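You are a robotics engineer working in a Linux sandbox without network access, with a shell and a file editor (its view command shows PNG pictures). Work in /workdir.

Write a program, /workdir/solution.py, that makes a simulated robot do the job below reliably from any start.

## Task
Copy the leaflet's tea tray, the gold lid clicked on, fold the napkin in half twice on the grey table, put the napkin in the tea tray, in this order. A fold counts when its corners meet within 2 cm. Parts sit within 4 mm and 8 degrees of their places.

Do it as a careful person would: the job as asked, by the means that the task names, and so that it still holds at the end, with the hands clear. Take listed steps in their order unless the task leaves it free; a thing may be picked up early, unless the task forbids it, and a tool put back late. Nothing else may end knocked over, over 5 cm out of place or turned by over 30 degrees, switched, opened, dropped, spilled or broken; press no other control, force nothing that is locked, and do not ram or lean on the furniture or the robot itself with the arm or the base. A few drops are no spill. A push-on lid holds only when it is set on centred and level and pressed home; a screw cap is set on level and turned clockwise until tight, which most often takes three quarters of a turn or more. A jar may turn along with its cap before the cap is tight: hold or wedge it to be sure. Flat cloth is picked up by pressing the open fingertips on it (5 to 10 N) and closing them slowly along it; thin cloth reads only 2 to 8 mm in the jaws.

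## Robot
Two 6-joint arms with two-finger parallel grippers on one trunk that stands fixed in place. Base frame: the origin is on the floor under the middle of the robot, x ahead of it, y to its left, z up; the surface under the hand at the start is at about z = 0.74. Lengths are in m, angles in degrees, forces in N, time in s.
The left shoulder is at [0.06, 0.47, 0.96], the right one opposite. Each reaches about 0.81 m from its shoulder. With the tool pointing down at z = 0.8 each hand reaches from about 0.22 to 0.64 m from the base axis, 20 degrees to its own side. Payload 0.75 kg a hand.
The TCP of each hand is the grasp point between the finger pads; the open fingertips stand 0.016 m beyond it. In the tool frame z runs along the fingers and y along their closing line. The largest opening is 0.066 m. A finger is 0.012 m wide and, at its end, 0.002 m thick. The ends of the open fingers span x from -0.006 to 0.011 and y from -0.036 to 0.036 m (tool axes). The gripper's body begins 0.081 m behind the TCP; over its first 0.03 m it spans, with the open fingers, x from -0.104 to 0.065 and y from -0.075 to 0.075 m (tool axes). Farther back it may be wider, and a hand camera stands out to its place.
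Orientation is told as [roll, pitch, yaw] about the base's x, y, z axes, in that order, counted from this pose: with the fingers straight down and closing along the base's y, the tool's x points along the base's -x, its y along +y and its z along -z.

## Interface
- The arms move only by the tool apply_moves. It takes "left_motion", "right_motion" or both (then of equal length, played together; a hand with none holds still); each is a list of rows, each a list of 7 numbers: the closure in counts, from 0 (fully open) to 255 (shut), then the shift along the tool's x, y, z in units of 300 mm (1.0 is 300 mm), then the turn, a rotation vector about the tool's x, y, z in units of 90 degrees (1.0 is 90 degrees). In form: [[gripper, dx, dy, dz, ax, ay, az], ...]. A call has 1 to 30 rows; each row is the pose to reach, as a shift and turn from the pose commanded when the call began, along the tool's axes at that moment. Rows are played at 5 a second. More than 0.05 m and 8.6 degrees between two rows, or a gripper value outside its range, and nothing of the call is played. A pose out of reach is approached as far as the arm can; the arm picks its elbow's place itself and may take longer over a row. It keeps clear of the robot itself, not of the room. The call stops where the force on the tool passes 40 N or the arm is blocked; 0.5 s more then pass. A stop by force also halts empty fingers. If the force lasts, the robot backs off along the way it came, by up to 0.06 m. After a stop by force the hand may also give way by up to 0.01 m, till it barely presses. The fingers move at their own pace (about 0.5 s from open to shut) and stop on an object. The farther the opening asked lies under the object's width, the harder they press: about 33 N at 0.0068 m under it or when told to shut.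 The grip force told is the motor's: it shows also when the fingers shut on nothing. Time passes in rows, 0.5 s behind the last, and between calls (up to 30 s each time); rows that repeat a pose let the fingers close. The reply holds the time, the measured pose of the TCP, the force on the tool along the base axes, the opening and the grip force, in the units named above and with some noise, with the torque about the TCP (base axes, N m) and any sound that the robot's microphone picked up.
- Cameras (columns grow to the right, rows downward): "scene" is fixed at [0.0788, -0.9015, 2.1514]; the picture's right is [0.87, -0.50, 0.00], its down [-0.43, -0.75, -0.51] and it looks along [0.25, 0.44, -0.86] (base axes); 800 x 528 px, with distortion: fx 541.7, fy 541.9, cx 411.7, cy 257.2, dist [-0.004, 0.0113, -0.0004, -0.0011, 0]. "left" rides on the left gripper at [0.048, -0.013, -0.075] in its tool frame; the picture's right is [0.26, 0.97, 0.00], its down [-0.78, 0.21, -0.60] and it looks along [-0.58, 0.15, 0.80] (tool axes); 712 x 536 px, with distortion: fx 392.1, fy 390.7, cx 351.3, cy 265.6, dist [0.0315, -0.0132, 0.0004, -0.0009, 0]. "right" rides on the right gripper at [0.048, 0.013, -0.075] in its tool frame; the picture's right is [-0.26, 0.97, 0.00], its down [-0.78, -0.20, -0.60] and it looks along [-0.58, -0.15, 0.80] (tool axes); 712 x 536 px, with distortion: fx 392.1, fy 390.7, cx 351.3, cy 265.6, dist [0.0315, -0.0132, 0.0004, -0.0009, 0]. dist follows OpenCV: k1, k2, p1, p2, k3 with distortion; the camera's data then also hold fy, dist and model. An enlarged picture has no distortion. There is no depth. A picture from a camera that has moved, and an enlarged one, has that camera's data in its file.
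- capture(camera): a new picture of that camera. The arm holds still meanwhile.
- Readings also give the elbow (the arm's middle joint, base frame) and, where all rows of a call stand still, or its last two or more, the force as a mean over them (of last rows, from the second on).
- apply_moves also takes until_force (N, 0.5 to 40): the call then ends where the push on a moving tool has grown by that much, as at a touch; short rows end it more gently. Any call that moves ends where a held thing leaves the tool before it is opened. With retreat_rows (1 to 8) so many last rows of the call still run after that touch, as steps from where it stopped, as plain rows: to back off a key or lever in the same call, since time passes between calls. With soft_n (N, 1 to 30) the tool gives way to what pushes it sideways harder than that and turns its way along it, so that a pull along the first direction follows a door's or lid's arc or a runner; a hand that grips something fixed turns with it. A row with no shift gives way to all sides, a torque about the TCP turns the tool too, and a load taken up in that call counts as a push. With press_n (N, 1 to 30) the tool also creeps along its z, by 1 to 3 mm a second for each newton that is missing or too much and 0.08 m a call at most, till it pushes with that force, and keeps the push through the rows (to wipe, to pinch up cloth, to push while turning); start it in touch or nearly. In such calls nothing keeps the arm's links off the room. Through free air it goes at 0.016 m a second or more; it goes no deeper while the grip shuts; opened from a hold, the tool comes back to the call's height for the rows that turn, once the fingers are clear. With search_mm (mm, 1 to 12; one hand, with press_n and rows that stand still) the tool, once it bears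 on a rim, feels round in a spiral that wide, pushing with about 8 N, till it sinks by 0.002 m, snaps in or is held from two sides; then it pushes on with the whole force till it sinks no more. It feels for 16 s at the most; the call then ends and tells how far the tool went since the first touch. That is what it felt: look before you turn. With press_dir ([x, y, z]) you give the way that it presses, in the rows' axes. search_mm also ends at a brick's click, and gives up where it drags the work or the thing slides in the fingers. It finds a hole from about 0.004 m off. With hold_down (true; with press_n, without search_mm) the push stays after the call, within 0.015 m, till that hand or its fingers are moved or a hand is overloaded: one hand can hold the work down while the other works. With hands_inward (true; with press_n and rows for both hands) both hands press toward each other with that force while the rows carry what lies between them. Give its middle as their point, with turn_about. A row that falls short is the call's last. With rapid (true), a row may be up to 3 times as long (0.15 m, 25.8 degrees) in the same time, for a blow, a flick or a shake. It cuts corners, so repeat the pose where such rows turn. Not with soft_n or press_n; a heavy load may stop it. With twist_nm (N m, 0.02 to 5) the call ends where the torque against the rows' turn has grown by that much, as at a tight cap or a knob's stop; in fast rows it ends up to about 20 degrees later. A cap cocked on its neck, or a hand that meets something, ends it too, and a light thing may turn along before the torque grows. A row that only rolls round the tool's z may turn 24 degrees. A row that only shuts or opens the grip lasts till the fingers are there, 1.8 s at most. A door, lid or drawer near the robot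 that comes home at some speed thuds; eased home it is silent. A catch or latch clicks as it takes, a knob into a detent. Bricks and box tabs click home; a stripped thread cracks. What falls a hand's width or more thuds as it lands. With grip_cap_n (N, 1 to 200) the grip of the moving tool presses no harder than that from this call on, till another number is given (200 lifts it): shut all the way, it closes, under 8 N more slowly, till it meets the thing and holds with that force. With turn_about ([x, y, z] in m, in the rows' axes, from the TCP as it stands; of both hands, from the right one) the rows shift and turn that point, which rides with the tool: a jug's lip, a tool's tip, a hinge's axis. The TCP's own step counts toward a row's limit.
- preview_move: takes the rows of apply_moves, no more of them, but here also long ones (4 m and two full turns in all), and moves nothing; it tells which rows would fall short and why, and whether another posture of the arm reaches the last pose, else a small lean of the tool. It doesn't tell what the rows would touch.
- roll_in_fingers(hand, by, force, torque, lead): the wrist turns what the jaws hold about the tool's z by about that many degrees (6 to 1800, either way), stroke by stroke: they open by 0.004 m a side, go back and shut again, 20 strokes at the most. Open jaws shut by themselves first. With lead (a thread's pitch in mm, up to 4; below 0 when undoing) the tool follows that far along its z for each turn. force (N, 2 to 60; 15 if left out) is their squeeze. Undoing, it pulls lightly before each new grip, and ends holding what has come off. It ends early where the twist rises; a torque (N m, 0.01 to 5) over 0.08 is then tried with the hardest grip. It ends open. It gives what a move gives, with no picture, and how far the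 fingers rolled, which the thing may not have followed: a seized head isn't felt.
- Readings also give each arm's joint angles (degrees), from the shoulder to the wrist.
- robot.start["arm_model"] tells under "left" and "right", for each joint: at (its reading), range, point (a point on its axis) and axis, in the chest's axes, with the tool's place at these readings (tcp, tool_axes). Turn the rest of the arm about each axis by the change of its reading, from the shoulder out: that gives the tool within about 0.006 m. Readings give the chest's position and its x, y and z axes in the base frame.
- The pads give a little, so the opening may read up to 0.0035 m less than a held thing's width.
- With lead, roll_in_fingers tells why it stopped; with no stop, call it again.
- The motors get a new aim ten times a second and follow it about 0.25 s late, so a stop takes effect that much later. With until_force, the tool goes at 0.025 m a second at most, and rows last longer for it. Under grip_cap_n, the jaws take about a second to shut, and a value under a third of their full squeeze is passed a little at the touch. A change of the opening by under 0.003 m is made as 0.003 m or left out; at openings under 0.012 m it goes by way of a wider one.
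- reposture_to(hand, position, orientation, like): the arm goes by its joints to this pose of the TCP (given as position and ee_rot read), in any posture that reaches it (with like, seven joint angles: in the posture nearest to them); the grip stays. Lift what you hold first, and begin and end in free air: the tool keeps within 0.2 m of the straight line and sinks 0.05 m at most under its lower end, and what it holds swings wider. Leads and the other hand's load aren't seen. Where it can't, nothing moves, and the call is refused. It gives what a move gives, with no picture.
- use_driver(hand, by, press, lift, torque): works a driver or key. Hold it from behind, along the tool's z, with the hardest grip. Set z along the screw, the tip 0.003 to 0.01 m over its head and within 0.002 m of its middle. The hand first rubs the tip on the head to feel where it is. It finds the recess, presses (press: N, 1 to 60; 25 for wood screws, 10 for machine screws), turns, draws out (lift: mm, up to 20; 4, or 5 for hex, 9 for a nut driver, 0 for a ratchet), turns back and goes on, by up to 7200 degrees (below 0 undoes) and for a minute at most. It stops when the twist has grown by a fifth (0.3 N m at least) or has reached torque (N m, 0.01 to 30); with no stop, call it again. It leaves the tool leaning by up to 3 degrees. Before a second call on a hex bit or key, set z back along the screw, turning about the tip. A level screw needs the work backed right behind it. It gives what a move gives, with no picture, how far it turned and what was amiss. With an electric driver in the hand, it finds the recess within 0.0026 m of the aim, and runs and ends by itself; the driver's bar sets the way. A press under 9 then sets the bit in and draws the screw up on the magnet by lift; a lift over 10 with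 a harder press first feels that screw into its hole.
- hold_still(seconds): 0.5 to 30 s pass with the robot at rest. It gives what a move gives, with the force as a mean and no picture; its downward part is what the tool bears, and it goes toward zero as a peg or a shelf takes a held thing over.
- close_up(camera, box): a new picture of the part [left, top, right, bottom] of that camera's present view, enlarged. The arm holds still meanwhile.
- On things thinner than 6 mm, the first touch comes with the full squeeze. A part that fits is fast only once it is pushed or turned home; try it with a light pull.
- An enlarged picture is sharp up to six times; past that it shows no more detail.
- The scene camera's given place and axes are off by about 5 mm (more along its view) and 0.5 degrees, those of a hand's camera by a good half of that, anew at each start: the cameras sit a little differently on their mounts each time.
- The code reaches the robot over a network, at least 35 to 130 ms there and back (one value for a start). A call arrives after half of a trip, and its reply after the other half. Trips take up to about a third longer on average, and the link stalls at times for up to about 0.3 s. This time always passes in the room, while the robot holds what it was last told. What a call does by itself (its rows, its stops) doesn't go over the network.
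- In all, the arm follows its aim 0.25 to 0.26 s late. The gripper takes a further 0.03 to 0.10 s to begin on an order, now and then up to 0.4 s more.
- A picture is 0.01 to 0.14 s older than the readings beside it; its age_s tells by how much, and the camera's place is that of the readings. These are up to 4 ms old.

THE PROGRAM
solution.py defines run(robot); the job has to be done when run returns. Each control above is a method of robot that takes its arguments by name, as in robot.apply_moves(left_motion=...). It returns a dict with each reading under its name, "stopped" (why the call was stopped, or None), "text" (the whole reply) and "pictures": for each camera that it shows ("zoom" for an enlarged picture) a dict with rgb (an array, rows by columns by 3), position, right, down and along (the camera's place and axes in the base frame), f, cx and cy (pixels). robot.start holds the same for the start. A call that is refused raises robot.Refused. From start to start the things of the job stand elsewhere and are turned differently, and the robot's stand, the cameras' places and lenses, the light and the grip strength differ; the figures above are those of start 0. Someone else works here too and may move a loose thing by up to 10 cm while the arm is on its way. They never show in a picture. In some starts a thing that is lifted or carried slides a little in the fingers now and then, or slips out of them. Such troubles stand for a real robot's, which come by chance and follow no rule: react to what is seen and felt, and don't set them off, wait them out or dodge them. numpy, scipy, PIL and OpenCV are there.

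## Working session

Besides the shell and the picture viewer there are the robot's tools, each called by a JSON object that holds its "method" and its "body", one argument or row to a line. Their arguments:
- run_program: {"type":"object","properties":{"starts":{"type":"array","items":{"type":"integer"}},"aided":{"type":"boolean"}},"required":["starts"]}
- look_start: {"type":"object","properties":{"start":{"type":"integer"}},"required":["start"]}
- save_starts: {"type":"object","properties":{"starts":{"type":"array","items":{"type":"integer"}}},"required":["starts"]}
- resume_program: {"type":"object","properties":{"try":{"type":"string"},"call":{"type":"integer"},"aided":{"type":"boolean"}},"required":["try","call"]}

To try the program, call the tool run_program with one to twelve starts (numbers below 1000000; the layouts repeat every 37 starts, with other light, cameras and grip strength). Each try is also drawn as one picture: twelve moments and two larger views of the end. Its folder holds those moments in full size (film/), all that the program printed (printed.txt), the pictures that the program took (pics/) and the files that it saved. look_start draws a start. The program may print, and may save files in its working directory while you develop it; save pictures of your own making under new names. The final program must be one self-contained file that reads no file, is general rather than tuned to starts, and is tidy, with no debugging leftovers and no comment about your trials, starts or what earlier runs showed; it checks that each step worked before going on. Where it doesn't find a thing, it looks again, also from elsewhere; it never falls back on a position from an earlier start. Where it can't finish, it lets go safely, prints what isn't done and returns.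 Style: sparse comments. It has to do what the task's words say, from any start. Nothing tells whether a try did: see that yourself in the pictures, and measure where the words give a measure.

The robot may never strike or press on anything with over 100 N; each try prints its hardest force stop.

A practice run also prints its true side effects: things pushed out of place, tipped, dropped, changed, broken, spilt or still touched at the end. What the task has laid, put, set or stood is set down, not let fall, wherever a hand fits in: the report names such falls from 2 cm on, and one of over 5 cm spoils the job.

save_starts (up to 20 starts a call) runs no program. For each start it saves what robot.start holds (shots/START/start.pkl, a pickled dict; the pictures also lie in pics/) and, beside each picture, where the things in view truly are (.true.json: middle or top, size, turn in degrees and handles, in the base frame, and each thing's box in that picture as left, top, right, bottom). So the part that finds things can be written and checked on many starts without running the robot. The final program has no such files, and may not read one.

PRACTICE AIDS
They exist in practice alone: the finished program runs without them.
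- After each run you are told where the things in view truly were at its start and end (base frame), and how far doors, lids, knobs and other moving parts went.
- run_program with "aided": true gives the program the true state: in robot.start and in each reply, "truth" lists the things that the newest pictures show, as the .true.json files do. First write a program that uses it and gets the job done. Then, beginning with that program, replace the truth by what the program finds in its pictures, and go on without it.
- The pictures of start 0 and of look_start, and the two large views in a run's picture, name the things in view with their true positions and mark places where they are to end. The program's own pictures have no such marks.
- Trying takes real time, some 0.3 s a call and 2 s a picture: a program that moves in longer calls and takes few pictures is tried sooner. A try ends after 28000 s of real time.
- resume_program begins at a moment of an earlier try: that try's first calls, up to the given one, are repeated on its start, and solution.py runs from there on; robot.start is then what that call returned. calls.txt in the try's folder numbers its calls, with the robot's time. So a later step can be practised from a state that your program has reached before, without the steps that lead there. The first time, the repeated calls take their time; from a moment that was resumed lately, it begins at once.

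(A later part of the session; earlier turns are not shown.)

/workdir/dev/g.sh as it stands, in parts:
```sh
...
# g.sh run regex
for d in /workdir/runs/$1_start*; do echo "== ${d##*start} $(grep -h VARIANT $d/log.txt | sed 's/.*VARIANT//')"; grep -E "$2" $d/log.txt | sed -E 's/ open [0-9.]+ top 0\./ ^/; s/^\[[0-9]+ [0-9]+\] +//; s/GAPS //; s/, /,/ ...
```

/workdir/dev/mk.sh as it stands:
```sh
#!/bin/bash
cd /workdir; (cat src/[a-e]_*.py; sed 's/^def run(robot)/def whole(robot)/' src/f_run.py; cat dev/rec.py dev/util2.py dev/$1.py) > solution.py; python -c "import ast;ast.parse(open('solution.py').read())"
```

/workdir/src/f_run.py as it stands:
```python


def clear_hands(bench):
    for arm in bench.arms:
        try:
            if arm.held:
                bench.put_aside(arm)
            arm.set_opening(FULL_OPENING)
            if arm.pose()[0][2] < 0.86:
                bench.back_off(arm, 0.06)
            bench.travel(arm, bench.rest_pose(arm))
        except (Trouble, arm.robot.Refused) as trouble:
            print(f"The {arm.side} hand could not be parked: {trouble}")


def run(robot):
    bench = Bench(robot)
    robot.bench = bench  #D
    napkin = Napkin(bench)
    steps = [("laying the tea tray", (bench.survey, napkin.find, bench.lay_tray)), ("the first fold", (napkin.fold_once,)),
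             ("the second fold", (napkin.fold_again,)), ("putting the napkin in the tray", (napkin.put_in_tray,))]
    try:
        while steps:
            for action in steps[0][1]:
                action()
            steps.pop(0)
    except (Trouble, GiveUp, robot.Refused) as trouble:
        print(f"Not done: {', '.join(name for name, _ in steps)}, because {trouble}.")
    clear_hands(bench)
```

```bash
cd /workdir && for r in 040 041 043 044; do for f in runs/${r}_start*; do echo $r $(grep -h VARIANT $f/log.txt | sed 's/.*VARIANT//' | tr -d ' ') "|" $(grep -hi "inset" $f/log.txt | tail -1 | sed 's/^[^]]*]//' | cut -c1-40) "|" $(grep -h "FOLD 1" $f/log.txt | head -1| sed 's/.*GAPS//' | cut -d']' -f1,2) "| H" $(grep -h "2 hang0" $f/log.txt | sed 's/.*GAPS//; s/top.*//') "| F" $(grep -h "FOLD 2" $f/log.txt | sed 's/.*GAPS//; s/top.*//'); done; done | sed 's/, /,/g' | cut -c1-230
```

```text
040 (3.5,3,42,2,0,(15,30)) | inset 4.2 5.0 yaw 4 | [[6,-6,0],[6,-7,0 | H [[5,-9,1],[8,5,-16],[-5,-52,16],[-2,-38,-1]] open 0.11 | F [[8,-4,0],[5,27,0],[0,-32,0],[-3,-1,0]] open 0.26
040 (3.5,4,30,6,0,(0,10)) | inset 4.2 2.8 yaw 3.0 | [[5,-7,0],[6,-6,0 | H [[6,-2,0],[-3,20,-15],[18,-65,11],[9,-43,-4]] open 0.13 | F [[8,-4,-1],[-11,7,0],[13,-10,-2],[-6,1,-1]] open 0.25
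040 (4.5,4,42,6,0,(0,10)) | inset 5.8 4.6 yaw 4 | [[5,-7,0],[5,-6,0 | H [[12,0,-7],[7,0,-15],[9,-35,5],[4,-35,-3]] open 0.11 | F [[15,2,-1],[10,18,0],[12,-16,-1],[7,0,0]] open 0.27
040 (5.5,4,42,2,0,(0,10)) | inset 5.4 6.2 yaw 4 | [[2,-7,-1],[6,-8,0 | H [[-9,-1,15],[18,22,-18],[-20,-29,33],[7,-6,0]] open 0.1 | F [[-9,-21,0],[22,43,0],[-32,-66,0],[-1,-2,0]] open 0.27
040 (3.5,3,50,2,0,(0,10)) | inset 0.2 -0.2 yaw 4.5 | [[8,-5,0],[5,-5,0 | H [[5,-2,-2],[2,0,1],[30,-18,0],[27,-16,3]] open 0.09 | F [[4,-5,0],[-4,-1,0],[33,-13,0],[25,-9,0]] open 0.29
040 (4.5,3,30,2,-20,(0,10)) | inset 5.4 5.8 yaw 4 | [[7,-6,0],[6,-6,0 | H [[7,-1,1],[2,11,2],[27,-37,-1],[22,-25,0]] open 0.11 | F [[7,-7,0],[-3,0,1],[29,-26,-1],[19,-19,0]] open 0.27
040 (5.5,3,30,2,0,(0,10)) | inset 5.8 5.8 yaw 5.4 | [[3,-7,-1],[8,-8,0 | H [[13,-1,-2],[12,8,-11],[11,-15,10],[10,-6,1]] open 0.09 | F [[12,-3,0],[4,4,0],[30,-10,0],[22,-3,0]] open 0.28
040 (3.5,4,42,2,-20,(0,10)) | inset 4.2 3.8 yaw 4 | [[6,-7,0],[9,-8,0 | H [[6,-1,-1],[-8,3,-1],[17,-42,-1],[3,-38,-1]] open 0.12 | F [[6,-3,-1],[-6,11,0],[18,-14,-2],[6,0,-1]] open 0.26
040 (4.5,4,42,2,0,(-10,0)) | inset 5.0 4.6 yaw 4 | [[1,-8,-1],[6,-8,0 | H [[7,-16,3],[13,13,-14],[-3,-35,17],[3,-6,0]] open 0.08 | F [[7,-8,0],[14,33,0],[-7,-42,-1],[0,-1,-1]] open 0.27
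040 (4.5,3,42,2,15,(0,10)) | inset 3.8 4.6 yaw -0.5 | [[79,-16,0],[12,8,0 | H [[44,-26,0],[16,10,0],[5,-126,0],[-23,-90,0]] open 0.16 | F [[33,-48,16],[8,19,1],[16,-99,-19],[-9,-32,-34]] open 0.22
040 (4.5,3,30,2,0,(15,30)) | inset 3.0 5.4 yaw 1.6 | [[2,-7,-1],[5,-8,0 | H [[2,-1,1],[-4,3,-2],[18,-57,-1],[12,-53,-4]] open 0.13 | F [[6,-5,-1],[-1,8,0],[19,-12,-1],[12,1,0]] open 0.27
040 (5.5,3,42,2,-20,(15,30)) | inset 4.2 5.4 yaw 3.7 | [[5,-8,-1],[8,-7,0 | H [[13,0,-7],[6,-2,-19],[13,-28,9],[6,-30,-3]] open 0.1 | F [[17,3,0],[9,24,0],[15,-21,0],[7,0,0]] open 0.27
041 (1.5,2,1,5,30,0) | inset 3.8 5.4 yaw 3 | [[6,-7,0],[8,-8,0 | H [[11,-2,-6],[0,2,-7],[10,-26,1],[-1,-22,0]] open 0.1 | F [[16,4,0],[4,16,0],[9,-13,0],[-3,-1,0]] open 0.26
041 (1.5,3,0,9,40,0) | inset 3.8 4.2 yaw 3 | [[5,-8,0],[8,-7,0 | H [[8,-1,0],[7,14,-17],[10,-39,19],[9,-24,2]] open 0.11 | F [[8,-5,-1],[-22,10,1],[31,-19,-2],[1,-4,0]] open 0.26
041 (4.5,3,1,5,30,15) | inset 4.2 3.0 yaw 3 | [[3,-8,-1],[8,-9,0 | H [[0,-1,7],[5,16,-18],[17,-62,26],[22,-45,1]] open 0.12 | F [[1,-8,-1],[-3,30,0],[6,-39,-1],[2,-1,0]] open 0.27
041 (7.5,3,1,9,30,15) | inset 3.8 5.0 yaw 3 | [[5,-8,0],[6,-9,0 | H [[13,-1,-9],[1,1,-7],[20,-35,-3],[8,-33,-1]] open 0.11 | F [[14,4,0],[4,13,0],[21,-10,0],[11,-1,0]] open 0.27
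041 (3,2,0,5,30,-15) | inset 4.6 4.2 yaw 4.2 | [[4,-6,0],[4,-6,0 | H [[3,-2,2],[2,14,-4],[7,-44,2],[6,-28,-4]] open 0.11 | F [[5,-5,0],[5,17,0],[7,-22,0],[7,0,0]] open 0.26
041 (6,2,0,9,30,-15) | inset 7.4 7.0 yaw 5.1 | [[5,-8,0],[7,-7,0 | H [[-16,-11,3],[13,34,-9],[-10,-55,19],[19,-10,7]] open 0.13 | F [[-23,-3,-1],[-7,22,0],[-10,-30,-1],[6,-5,0]] open 0.25
041 (3,3,1,5,40,15) | inset 3.4 4.6 yaw 3 | [[3,-7,-1],[5,-7,0 | H [[11,-13,-1],[11,-2,-13],[4,-14,14],[4,-3,2]] open 0.09 | F [[15,-3,0],[-1,2,0],[27,-9,0],[11,-4,0]] open 0.27
041 (6,3,1,9,40,15) | inset 4.2 3.8 yaw 3 | [[4,-6,0],[6,-6,0 | H [[5,-1,0],[-7,4,0],[18,-38,-1],[6,-33,-1]] open 0.11 | F [[4,-1,-1],[-10,3,0],[24,-3,-1],[10,1,0]] open 0.27
041 (3,1,0,13,30,0) | inset 4.2 4.6 yaw 3 | [[4,-7,0],[5,-8,0 | H [[15,1,-10],[9,1,-18],[9,-27,6],[3,-27,-2]] open 0.11 | F [[16,5,0],[8,18,0],[12,-12,0],[4,1,0]] open 0.28
041 (6,1,1,13,30,15) | inset 4.6 4.6 yaw 3 | [[3,-8,-1],[8,-7,0 | H [[12,-4,2],[-8,2,1],[19,-17,2],[-1,-11,1]] open 0.1 | F [[11,-11,0],[-13,10,1],[23,-22,-1],[-1,-1,0]] open 0.25
041 (4.5,2,1,9,30,0) | inset 4.6 5.4 yaw 3 | [[5,-7,-1],[6,-7,0 | H [[14,-3,-1],[-4,7,-3],[15,-53,-4],[-3,-43,-6]] open 0.11 | F [[19,0,0],[-6,4,0],[15,-5,-1],[-10,-1,-1]] open 0.26
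041 (7.5,2,0,5,40,0) | inset 4.2 4.2 yaw 3 | [[6,-6,0],[7,-6,0 | H [[10,1,2],[-8,10,-2],[-5,-21,1],[-23,-12,-3]] open 0.09 | F [[11,-5,-1],[-5,11,0],[-5,-12,-2],[-21,4,-1]] open 0.27
043 (12,0,30,0,5) | inset 10.2 12.6 | [[4,-6,0],[6,-7,0 | H [[10,-3,-4],[7,4,-6],[16,-37,4],[13,-30,2]] open 0.1 | F [[16,2,0],[-5,9,1],[36,-23,-1],[15,-16,0]] open 0.26
043 (16,0,10,18,8) | inset 15.0 16.2 | [[3,-7,-1],[5,-8,0 | H [[25,10,0],[12,-5,0],[33,-78,0],[20,-93,0]] open 0.14 | F [[50,4,-4],[40,-2,0],[18,-90,-4],[8,-96,0]] open 0.26
043 (12,-2,30,0,3) | inset 10.2 11.4 | [[2,-7,-1],[5,-7,0 | H [[12,-2,-3],[-2,1,-4],[10,-35,1],[-4,-32,0]] open 0.1 | F [[16,2,1],[0,9,0],[14,-9,0],[-2,-2,-1]] open 0.27
043 (12,-2,10,12,3) | inset 9.4 11.8 | [[2,-8,-1],[6,-8,0 | H [[15,-16,-3],[2,5,-6],[15,-26,2],[2,-5,-1]] open 0.11 | F [[9,1,0],[-4,11,1],[28,-12,-1],[15,-2,0]] open 0.27
043 (16,-2,30,0,5) | inset 14.6 10.6 | [[45,7,0],[8,9,0 | H [[104,39,-27],[173,0,-30],[11,-30,3],[80,-69,0]] open 0.14 | F [[117,52,0],[193,45,0],[19,-35,0],[95,-42,0]] open 0.36
043 (16,-2,10,18,5) | inset 15.8 18.2 | [[4,-8,-1],[9,-7,0 | H [[5,-2,4],[-7,-1,0],[7,-58,6],[-5,-57,2]] open 0.12 | F [[10,-2,0],[-3,10,0],[11,-58,0],[-2,-46,0]] open 0.24
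043 (12,2,30,0,8) | inset 9.0 8.6 | [[4,-8,-1],[7,-8,0 | H [[-11,-6,11],[14,0,-20],[-21,-23,31],[4,-17,0]] open 0.09 | F [[-12,-17,0],[22,90,0],[-19,-110,0],[15,-3,0]] open 0.26
043 (12,2,10,18,8) | inset 10.6 11.8 | [[3,-8,-1],[4,-8,-1 | H [[8,0,-2],[0,2,-5],[11,-28,3],[3,-26,0]] open 0.1 | F [[12,-1,-1],[6,16,0],[11,-18,-1],[5,-1,0]] open 0.26
043 (16,2,30,0,3) | inset 15.4 17.4 | [[4,-7,-1],[6,-8,0 | H [[1,0,-3],[13,4,-23],[0,-44,13],[12,-40,-7]] open 0.1 | F [[5,1,0],[-1,79,0],[21,-76,0],[15,2,0]] open 0.26
043 (16,2,10,12,3) | inset 15.4 13.4 | [[44,7,0],[9,9,0 | H [[108,10,-53],[57,5,-28],[27,-18,-21],[-24,-23,4]] open 0.1 | F [[120,59,0],[63,36,0],[40,14,0],[-17,-9,0]] open 0.33
043 (12,0,10,12,5) | inset 11.0 12.6 | [[6,-8,0],[5,-7,0 | H [[14,0,-4],[3,8,-9],[8,-33,5],[-3,-25,0]] open 0.09 | F [[18,2,0],[4,17,0],[13,-17,0],[-1,-2,0]] open 0.26
043 (16,0,30,0,8) | inset 15.4 17.4 | [[5,-7,-1],[7,-8,0 | H [[6,-1,0],[72,-19,0],[-39,-77,0],[27,-95,0]] open 0.13 | F [[32,11,0],[76,-15,0],[-48,-67,-11],[-4,-93,-11]] open 0.25
044 (10,0,0,18,90) | inset 10.2 12.2 | [[4,-7,0],[5,-7,0 | H [[72,28,-32],[84,-5,-39],[12,-25,7],[24,-58,0]] open 0.11 | F [[-26,86,-1],[29,108,0],[14,-3,0],[69,19,1]] open 0.29
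044 (10,0,-1.5,24,60) | inset 11.4 11.0 | [[4,-9,-1],[5,-9,0 | H [[27,1,-19],[-1,11,-12],[13,-48,2],[-15,-38,9]] open 0.12 | F [[1,39,-1],[5,-4,-1],[24,25,1],[28,-18,1]] open 0.27
044 (28,0,-1.5,18,90) | inset 9.8 11.8 | [[6,-7,0],[6,-6,0 | H [[9,-1,-2],[1,1,-9],[8,-50,4],[0,-48,-3]] open 0.12 | F [[10,17,0],[4,-2,-1],[19,14,1],[13,-5,0]] open 0.27
044 (42,0,-1.5,24,90) | inset 9.8 11.0 | [[6,-7,0],[5,-8,0 | H [[15,0,-3],[2,6,-10],[12,-34,7],[-1,-28,0]] open 0.1 | F [[20,19,0],[7,2,-1],[14,10,2],[1,-7,1]] open 0.18
044 (10,15,0,24,90) | inset 10.6 13.4 | [[3,-7,-1],[7,-8,0 | H [[2,-3,-4],[10,9,-10],[4,-35,4],[12,-23,-2]] open 0.09 | F [[20,12,0],[8,8,-2],[19,10,2],[7,6,0]] open 0.28
044 (28,15,0,18,60) | inset 11.8 13.0 | [[3,-8,-1],[7,-7,0 | H [[13,-2,-9],[10,8,-10],[17,-51,2],[14,-41,1]] open 0.11 | F [[25,29,0],[5,11,0],[22,9,0],[2,-9,0]] open 0.27
044 (42,15,0,24,60) | inset 9.8 11.0 | [[5,-8,0],[5,-7,0 | H [[12,-2,-1],[0,7,-6],[11,-35,3],[-1,-26,-2]] open 0.1 | F [[25,20,0],[7,1,-1],[22,12,1],[4,-7,0]] open 0.18
044 (10,15,-1.5,18,60) | inset 10.6 11.4 | [[6,-7,0],[5,-7,0 | H [[13,-1,-1],[-2,1,-5],[11,-31,3],[-4,-29,-1]] open 0.1 | F [[10,20,0],[4,2,-1],[9,15,2],[3,-3,1]] open 0.26
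044 (28,15,-1.5,24,90) | inset 9.8 13.4 | [[4,-8,-1],[7,-8,0 | H [[4,-1,2],[20,7,-37],[-17,-35,41],[-1,-27,2]] open 0.11 | F [[0,6,1],[33,9,0],[-29,-11,2],[4,-8,1]] open 0.26
044 (42,15,-1.5,18,90) | inset 9.4 10.6 | [[3,-7,-1],[4,-7,0 | H [[0,6,-1],[14,-30,0],[21,-66,-1],[35,-102,0]] open 0.13 | F [[-22,20,0],[15,14,0],[37,11,0],[74,5,0]] open 0.18
044 (28,0,0,24,60) | inset 6.2 10.6 | [[2,-7,-1],[5,-8,0 | H [[-18,3,9],[25,1,-18],[-32,-19,26],[11,-21,-1]] open 0.09 | F [[6,4,1],[15,21,1],[1,-2,1],[10,15,1]] open 0.27
044 (42,0,0,18,60) | inset 10.6 12.6 | [[3,-8,-1],[9,-8,0 | H [[11,1,-5],[8,5,-13],[1,-34,7],[-2,-30,-1]] open 0.09 | F [[24,2,0],[11,4,-2],[16,-6,2],[3,-4,0]] open 0.19
```

```bash
cd /workdir && for r in 045 046 047; do for f in runs/${r}_start*; do echo $r $(grep -h VARIANT $f/log.txt | sed 's/.*VARIANT//' | tr -d ' ') "|" $(grep -hi "inset" $f/log.txt | tail -1 | sed 's/^[^]]*]//' | cut -c1-40) "|" $(grep -h "FOLD 1" $f/log.txt | head -1| sed 's/.*GAPS//' | cut -d']' -f1,2) "| H" $(grep -h "2 hang0" $f/log.txt | sed 's/.*GAPS//; s/top.*//') "| F" $(grep -h "FOLD 2" $f/log.txt | head -1 | sed 's/.*GAPS//; s/top.*//'); done; done | sed 's/, /,/g' | cut -c1-230; grep -n "VARIANT\|k=variant\|\]\[k\]" dev/t_[g-n]2.py | cut -c1-260
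```

```text
045 (9,0,5,0) | inset 11.0 11.8 | [[4,-7,0],[6,-6,0 | H [[8,-1,-4],[0,0,-7],[8,-29,3],[0,-28,0]] open 0.1 | F [[16,24,0],[6,0,-2],[20,18,2],[10,-6,0]] open 0.27
045 (9,9,5,20) | inset 11.8 11.4 | [[3,-8,-1],[4,-7,0 | H [[152,60,-34],[91,-22,-40],[10,-32,6],[-51,-114,0]] open 0.14 | F [[-19,201,0],[44,123,-1],[3,14,1],[66,-64,0]] open 0.33
045 (13,9,5,0) | inset 11.0 12.2 | [[3,-10,-1],[6,-8,0 | H [[14,-1,-5],[1,-2,-12],[8,-34,6],[-5,-35,-1]] open 0.1 | F [[13,21,0],[5,-1,-1],[15,9,1],[7,-13,0]] open 0.27
045 (18,9,5,20) | inset 12.2 13.0 | [[5,-9,-1],[6,-8,0 | H [[148,35,-32],[149,-22,-45],[9,-63,13],[10,-120,0]] open 0.15 | F [[-19,166,0],[45,185,-1],[-3,15,1],[61,34,0]] open 0.34
045 (9,0,11,20) | inset 9.4 12.6 | [[3,-8,-1],[5,-9,0 | H [[10,-1,-5],[8,1,-9],[14,-30,3],[12,-28,-1]] open 0.09 | F [[11,21,1],[5,9,0],[10,16,2],[4,4,1]] open 0.27
045 (13,0,11,0) | inset 9.8 11.4 | [[8,-7,0],[5,-7,0 | H [[11,-3,-3],[3,0,-1],[16,-39,0],[8,-36,2]] open 0.11 | F [[11,26,0],[-2,6,0],[22,-4,0],[9,-24,0]] open 0.26
045 (18,0,11,20) | inset 10.6 13.8 | [[6,-6,0],[4,-5,0 | H [[3,-1,-5],[8,11,-7],[10,-17,3],[15,-5,1]] open 0.09 | F [[8,0,1],[4,6,0],[10,8,2],[6,14,1]] open 0.25
045 (9,9,11,0) | inset 11.4 12.6 | [[3,-10,-1],[6,-8,0 | H [[14,-20,15],[13,15,-25],[1,-51,12],[0,-16,-28]] open 0.11 | F [[-4,13,1],[21,16,0],[27,12,0],[52,15,-1]] open 0.28
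045 (13,9,11,20) | inset 8.6 11.0 | [[-2,-14,0],[6,-15,-1 | H [[17,1,-7],[7,-4,-20],[5,-29,13],[-5,-34,0]] open 0.11 | F [[13,21,0],[19,9,-1],[-3,-2,1],[3,-14,0]] open 0.26
045 (18,9,11,0) | inset 11.8 13.0 | [[3,-8,-1],[6,-6,0 | H [[94,32,-31],[185,-28,-42],[4,-22,11],[95,-82,0]] open 0.14 | F [[-53,148,-1],[-47,209,-1],[-3,21,1],[3,82,1]] open 0.32
045 (13,0,5,20) | inset 13.0 13.4 | [[3,-7,-1],[4,-6,0 | H [[3,-9,9],[-3,11,-16],[12,-82,10],[6,-62,-15]] open 0.13 | F [[-2,23,1],[12,-5,-1],[27,17,1],[41,-11,-1]] open 0.27
045 (18,0,5,0) | inset 10.6 11.8 | [[3,-8,-1],[6,-8,0 | H [[12,-1,-4],[8,0,-14],[-2,-28,9],[-6,-27,-1]] open 0.08 | F [[15,24,0],[9,6,0],[14,2,0],[8,-16,0]] open 0.27
046 ('b',30,38,14,6) | inset 9.4 11.8 | [[7,-6,0],[7,2,-1 | H [[12,-2,-4],[6,7,-2],[12,-16,1],[6,-7,3]] open 0.09 | F [[13,11,0],[3,10,-1],[10,4,2],[0,3,1]] open 0.28
046 ('b',60,38,22,6) | inset 12.2 12.6 | [[12,-2,0],[-2,-1,-1 | H [[9,-15,-4],[24,19,-24],[-32,-73,20],[-17,-39,0]] open 0.14 | F [[16,8,0],[-2,63,-3],[44,-97,3],[26,-42,0]] open 0.24
046 ('b',30,38,18,3) | inset 11.0 10.6 | [[12,-2,0],[4,3,-2 | H [[14,-2,-6],[6,5,-1],[21,-45,-2],[13,-38,3]] open 0.1 | F [[16,29,0],[0,12,-1],[15,10,2],[-1,-7,1]] open 0.26
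046 ('b',45,55,18,10) | inset 11.8 13.4 | [[12,-1,0],[5,-3,0 | H [[5,-4,1],[1,10,-4],[27,-26,2],[23,-12,-3]] open 0.1 | F [[1,8,1],[2,13,0],[9,15,1],[10,20,0]] open 0.27
046 ('a',40,35,14,6) | inset 9.0 11.8 | [[14,1,0],[1,2,-1 | H [[4,-1,-3],[9,7,-6],[2,-29,2],[7,-21,-1]] open 0.08 | F [[13,9,0],[4,12,-2],[13,-1,2],[4,2,0]] open 0.27
046 ('a',40,35,22,6) | inset 9.4 10.2 | [[9,-2,0],[2,0,0 | H [[7,-1,1],[-14,15,5],[4,-26,10],[-17,-10,14]] open 0.1 | F [[3,22,1],[-6,-5,-3],[2,3,3],[-7,-24,-1]] open 0.25
046 ('a',25,35,14,6) | inset 10.6 11.4 | [[8,-4,0],[8,-2,0 | H [[11,-2,-4],[5,5,-8],[21,-34,2],[15,-27,-2]] open 0.09 | F [[9,20,0],[1,11,0],[16,9,0],[8,0,0]] open 0.25
046 ('a',25,35,22,6) | inset 9.8 11.4 | [[15,2,0],[3,4,0 | H [[5,-2,-7],[9,16,-4],[-3,-32,3],[1,-14,6]] open 0.08 | F [[17,13,0],[2,11,-2],[14,3,3],[-1,1,1]] open 0.25
046 ('a',40,70,18,6) | inset 9.0 7.0 | [[70,-11,0],[9,8,0 | H [[143,40,-32],[94,-44,-28],[21,-13,-4],[-28,-97,0]] open 0.12 | F [[-40,192,0],[55,158,3],[12,17,0],[107,-17,3]] open 0.34
046 ('a',55,35,18,6) | inset 11.8 12.2 | [[9,-3,0],[3,1,-1 | H [[7,-1,-3],[3,0,-6],[15,-30,2],[11,-29,-1]] open 0.09 | F [[17,22,0],[3,0,-2],[15,18,4],[1,-4,2]] open 0.27
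046 ('b',30,38,22,6) | inset 11.0 10.2 | [[15,3,0],[-7,7,-5 | H [[18,-1,-6],[6,5,-11],[13,-47,5],[1,-41,0]] open 0.11 | F [[11,24,0],[7,3,-3],[8,6,3],[4,-15,0]] open 0.26
046 ('b',60,38,14,6) | inset 8.6 12.2 | [[6,-4,0],[4,-1,0 | H [[9,0,-3],[-1,0,-4],[15,-31,1],[5,-31,0]] open 0.1 | F [[8,19,0],[0,-4,-1],[13,12,2],[5,-11,1]] open 0.26
047 ('d',16,18,'w',12) | inset 10.2 11.8 | [[6,-7,0],[6,-1,0 | H [[15,-7,-7],[6,8,-13],[8,-50,7],[-1,-35,1]] open 0.1 | F [[18,2,0],[-8,60,0],[26,-60,0],[0,-2,0]] open 0.26
047 ('xy',16,22,'w',12) | inset 13.8 15.4 | [[13,-1,0],[8,2,-2 | H [[144,38,-35],[136,-41,-33],[15,-34,-2],[7,-113,0]] open 0.15 | F [[203,48,7],[180,-29,0],[20,-4,0],[-3,-81,-7]] open 0.35
047 ('d',24,22,'w',20) | inset 10.6 10.6 | [[9,-2,0],[3,2,-1 | H [[11,-2,-6],[11,19,-10],[8,-42,4],[8,-21,0]] open 0.1 | F [[16,4,0],[16,39,0],[11,-39,0],[11,-4,0]] open 0.27
047 ('D',24,18,'yx',20) | inset 7.0 10.6 | [[3,-6,0],[5,0,-1 | H [[12,-4,1],[6,1,-2],[21,-22,-2],[15,-17,-5]] open 0.08 | F [[14,-2,0],[7,5,0],[24,-10,0],[17,-3,0]] open 0.27
047 ('yx',22,22,'w',12) | inset 11.8 12.2 | [[15,2,0],[1,2,-1 | H [[6,-8,-3],[3,3,1],[4,-23,-4],[1,-12,0]] open 0.08 | F [[9,1,0],[4,8,0],[13,-11,0],[8,-4,0]] open 0.25
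047 ('xy',22,18,'w',20) | inset 8.2 9.8 | [[1,-8,-1],[4,-6,-1 | H [[9,-1,-7],[1,0,-5],[13,-34,-1],[5,-33,1]] open 0.1 | F [[13,4,-1],[4,11,0],[16,-12,-1],[7,-5,0]] open 0.27
047 ('D',20,26,'d',22) | inset 11.4 11.0 | [[8,-5,0],[3,-4,0 | H [[16,-1,-4],[5,3,-3],[20,-10,-1],[9,-6,0]] open 0.07 | F [[21,4,0],[8,9,0],[26,-11,0],[13,-6,0]] open 0.27
047 ('y',20,26,'w',16) | inset 9.8 11.4 | [[11,-3,0],[6,1,-1 | H [[23,-9,4],[17,17,-15],[15,-34,8],[9,-8,-11]] open 0.1 | F [[26,-3,0],[26,41,0],[12,-52,0],[12,-8,0]] open 0.28
047 ('x',20,18,'w',16) | inset 11.4 12.6 | [[6,-6,0],[5,0,-1 | H [[0,-27,16],[3,1,-14],[5,-38,8],[8,-10,-22]] open 0.1 | F [[1,-17,0],[6,40,0],[7,-35,0],[12,22,0]] open 0.27
047 ('D',30,22,'xy',20) | inset 10.2 10.2 | [[19,3,0],[4,2,0 | H [[18,-1,-4],[4,7,2],[29,-34,-4],[15,-26,2]] open 0.1 | F [[19,2,0],[0,3,1],[38,-27,-1],[19,-26,0]] open 0.27
047 ('D',16,22,'w',20) | inset 11.4 11.8 | [[12,-3,0],[3,0,0 | H [[12,-2,-5],[1,0,-6],[15,-32,0],[4,-30,-1]] open 0.09 | F [[14,3,-1],[7,20,0],[11,-22,-1],[4,-5,0]] open 0.27
047 ('yx',16,18,'D',22) | inset 12.6 13.0 | [[17,1,0],[5,2,-1 | H [[165,86,-29],[87,-33,-29],[14,0,0],[-64,-119,0]] open 0.13 | F [[206,49,9],[115,-16,0],[23,-1,0],[-68,-66,-9]] open 0.33
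dev/t_g2.py:159:    k=variant(robot)
dev/t_g2.py:160:    row=[(3.5,3,42,2,0,(15,30)),(4.5,3,30,2,0,(15,30)),(5.5,3,42,2,-20,(15,30)),(3.5,4,30,6,0,(0,10)),(4.5,4,42,6,0,(0,10)),(5.5,4,42,2,0,(0,10)),(3.5,3,50,2,0,(0,10)),(4.5,3,30,2,-20,(0,10)),(5.5,3,30,2,0,(0,10)),(3.5,4,42,2,-20,(0,10)),(4.5,4
dev/t_g2.py:161:    V.update(zip(('in','t2','depth','extra','off'),np.array(row[:5])/1000)); V.update(rolls=row[5],tilt1=0,ll=18,end=.01,ext=0,h=.016); LOG('VARIANT',row)
dev/t_h2.py:191:    k=variant(robot)
dev/t_h2.py:192:    row=[(1.5,2,1,5,30,0),(4.5,2,1,9,30,0),(7.5,2,0,5,40,0),(1.5,3,0,9,40,0),(4.5,3,1,5,30,15),(7.5,3,1,9,30,15),(3,2,0,5,30,-15),(6,2,0,9,30,-15),(3,3,1,5,40,15),(6,3,1,9,40,15),(3,1,0,13,30,0),(6,1,1,13,30,15)][k]
dev/t_h2.py:193:    V.update(dl=row[0]/1000,dr=row[1]/1000,pin=row[2],F=row[3],H=row[4]/1000,rolls=(row[5],row[5]+10),tilt1=0,ll=18,end=.01,ext=0,h=.016,t2=.003,depth=.03,extra=.003,off=0); V['in']=.004; LOG('VARIANT',row)
dev/t_i2.py:214:    k=variant(robot)
dev/t_i2.py:215:    row=[('A',11,0,0),('A',15,0,0),('A',20,0,0),('B',12,0,15),('B',16,0,30),('B',22,0,30),('C',4,12,0),('C',4,16,0),('C',4,22,0),('D',4,9,0),('D',4,13,0),('D',4,18,0)][k]
dev/t_i2.py:216:    V.update(mode=row[0],more=row[2]/1000,lift=row[3]/1000,dl=.003,dr=.001,F=9,H=.03,rolls=(0,10),tilt1=0,ll=18,end=.01,ext=0,h=.016,t2=.0015,depth=.03,extra=.003,off=0); V['in']=row[1]/1000; LOG('VARIANT',row)
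dev/t_j2.py:191:    k=variant(robot)
dev/t_j2.py:192:    row=[(12,0,30,0,5),(12,0,10,12,5),(16,0,30,0,8),(16,0,10,18,8),(12,-2,30,0,3),(12,-2,10,12,3),(16,-2,30,0,5),(16,-2,10,18,5),(12,2,30,0,8),(12,2,10,18,8),(16,2,30,0,3),(16,2,10,12,3)][k]
dev/t_j2.py:193:    V.update(li=.016,dl=.002,dr=.001,F=9,H=.033,rolls=(5,15),tilt1=0,end=.02,h=.016,t2=row[1]/1000,rt=row[2],stand=row[3]/1000,Fa=row[4],depth=.03,extra=.003); V['in']=row[0]/1000; LOG('VARIANT',row)
dev/t_k2.py:168:    k=variant(robot)
dev/t_k2.py:169:    row=[(10,0,0,18,90),(28,0,0,24,60),(42,0,0,18,60),(10,0,-1.5,24,60),(28,0,-1.5,18,90),(42,0,-1.5,24,90),(10,15,0,24,90),(28,15,0,18,60),(42,15,0,24,60),(10,15,-1.5,18,60),(28,15,-1.5,24,90),(42,15,-1.5,18,90)][k]
dev/t_k2.py:170:    V.update(li=.016,dl=.002,dr=.001,F=9,H=.033,tilt1=0,end=.38,yc=.065,h=.016,lt=row[0],rt=row[1],t2=row[2]/1000,stand=row[3]/1000,ell=row[4]/1000,extra=.003); V['in']=.011; LOG('VARIANT',row)
dev/t_l2.py:189:    k=variant(robot)
dev/t_l2.py:190:    row=[(9,0,5,0),(13,0,5,20),(18,0,5,0),(9,9,5,20),(13,9,5,0),(18,9,5,20),(9,0,11,20),(13,0,11,0),(18,0,11,20),(9,9,11,0),(13,9,11,20),(18,9,11,0)][k]
dev/t_l2.py:191:    V.update(li=.016,dl=.002,dr=.002,F=9,H=.033,tilt1=0,end=.36,yc=.065,h=.016,lt=10,rt=row[3]*.75,t2=-.001,stand=.024,ell=.075,extra=.003,rubR=row[0]/1000,rubL=row[1]/1000,oh=row[2]/1000); V['in']=.012; LOG('VARIANT',row)
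dev/t_m2.py:190:    k=variant(robot)
dev/t_m2.py:191:    row=[('b',30,38,14,6),('b',30,38,22,6),('b',60,38,14,6),('b',60,38,22,6),('b',30,38,18,3),('b',45,55,18,10),('a',40,35,14,6),('a',40,35,22,6),('a',25,35,14,6),('a',25,35,22,6),('a',40,70,18,6),('a',55,35,18,6)][k]
dev/t_m2.py:192:    V.update(li=.016,dl=.002,dr=.001,F=9,H=.033,tilt1=0,end=.36,yc=.065,h=.016,lt=10,rt=16,t2=-.001,stand=.024,ell=.075,extra=.003); V['in']=.011; LOG('VARIANT',row)
dev/t_n2.py:211:    k=variant(robot)
dev/t_n2.py:212:    row=[('d',16,18,'w',12),('D',16,22,'w',20),('yx',16,18,'D',22),('xy',16,22,'w',12),('d',24,22,'w',20),('D',24,18,'yx',20),('yx',22,22,'w',12),('xy',22,18,'w',20),('D',20,26,'d',22),('y',20,26,'w',16),('x',20,18,'w',16),('D',30,22,'xy',20)][
dev/t_n2.py:213:    V.update(li=.016,dl=.002,dr=.001,F=9,H=.033,tilt1=0,end=.02,h=.016,rt=10,t2=-.001,stand=row[2]/1000,extra=.003); V['in']=.011; LOG('VARIANT',row)
```

```bash
cd /workdir && for d in runs/048_* runs/049_* runs/050_*; do echo $d $(stat -c %y $d/film.png | cut -c12-19) $(ls $d/pics | wc -l) $(tail -1 $d/calls.txt | cut -c1-40); done; ls runs/050_start12; tail -3 runs/050_start12/calls.txt; cat dev/rec.py
```

```text
runs/048_start0 00:00:00 118 221 336.0 s apply_moves
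runs/048_start20 00:00:00 168 339 528.8 s apply_moves
runs/048_start28 00:00:00 204 405 599.9 s apply_moves
runs/048_start4 00:00:00 82 191 265.9 s apply_moves
runs/049_start20 00:00:00 60 124 172.7 s capture
runs/049_start21 00:00:00 20 25 45.1 s apply_moves
runs/049_start28 00:00:00 50 106 142.9 s capture
runs/049_start34 00:00:00 50 106 145.5 s capture
runs/050_start12 00:00:00 66 113 235.0 s capture
runs/050_start123 00:00:00 60 103 201.3 s capture
runs/050_start160 00:00:00 76 145 289.6 s capture
runs/050_start197 00:00:00 64 110 220.6 s capture
runs/050_start234 00:00:00 70 132 253.7 s capture
runs/050_start271 00:00:00 58 110 228.4 s capture
runs/050_start308 00:00:00 58 109 229.1 s capture
runs/050_start345 00:00:00 66 111 240.5 s capture
runs/050_start382 00:00:00 56 102 207.8 s capture
runs/050_start419 00:00:00 60 116 227.3 s capture
runs/050_start49 00:00:00 60 110 223.8 s capture
runs/050_start86 00:00:00 62 109 221.4 s capture
calls.txt
film
film.png
log.pkl
log.txt
pics
printed.txt
solution.py
111 231.2 s capture
112 234.8 s apply_moves
113 235.0 s capture


import pickle, traceback
def LOG(*a): print(*a)
class Recorder:
    def __init__(s,robot):
        s.r=robot; s.start=robot.start; s.Refused=robot.Refused; s.last=dict(robot.start); s.log=[]; s.truth=robot.start.get('truth'); s.n=0; s.bench=None
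        s.add('start',{},robot.start)
    def add(s,name,kw,r):
        d=dict(r); d['pictures']={c:dict(p,rgb=cv2.imencode('.png',p['rgb'])[1].tobytes()) for c,p in (r.get('pictures') or {}).items()}
        if s.bench: d['arms']={a.side:(a.bias.copy(),a.camera,a.grey,a.held and (a.held.kind.name,a.held.local)) for a in s.bench.arms}
        d['n']=s.n
        s.log.append((name,kw,d,{k:v for k,v in s.last.items() if k not in('pictures','text','truth','arm_model')}))
    def __getattr__(s,name):
        def f(**kw):
            s.n+=1
            r=getattr(s.r,name)(**kw); s.add(name,kw,r)
            if 'left_position' in r: s.last=r
            if r.get('truth'): s.truth=r['truth']
            if r.get('stopped'): LOG('   call',s.n,'STOPPED',r['stopped'])
            for x in r.get('text','').split('\n'):
                if 'out of reach' in x or 'leant' in x: LOG('   call',s.n,'SHORT',x)
            for k in r:
                if 'sound' in k or 'heard' in k: LOG('   call',s.n,k,r[k])
            return r
        return f
    def mark(s,tag,data): s.log.append(('mark',tag,{'data':data},{}))
    def save(s): pickle.dump(s.log,open('log.pkl','wb'))
def run(robot):
    global LOG
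    rec=Recorder(robot); out=open('log.txt','w')
    def LOG(*a): print('[%d %.0f]'%(rec.n,rec.last['time']),*a,file=out,flush=True)
    try: main(rec)
    except Exception: LOG(traceback.format_exc()); print(traceback.format_exc()[-600:])
    finally: rec.save()
```

```bash
cd /workdir && sed -i "s/^V=dict.*/V=dict(li=.016,dl=.008,dr=.001,F=9,H=.033,lt=10,rt=10,stand=.016,gap=.038,wx=.086,push=.014); V['in']=.0075/" dev/util2.py && dev/mk.sh t_all
```

```text
(no output)
```

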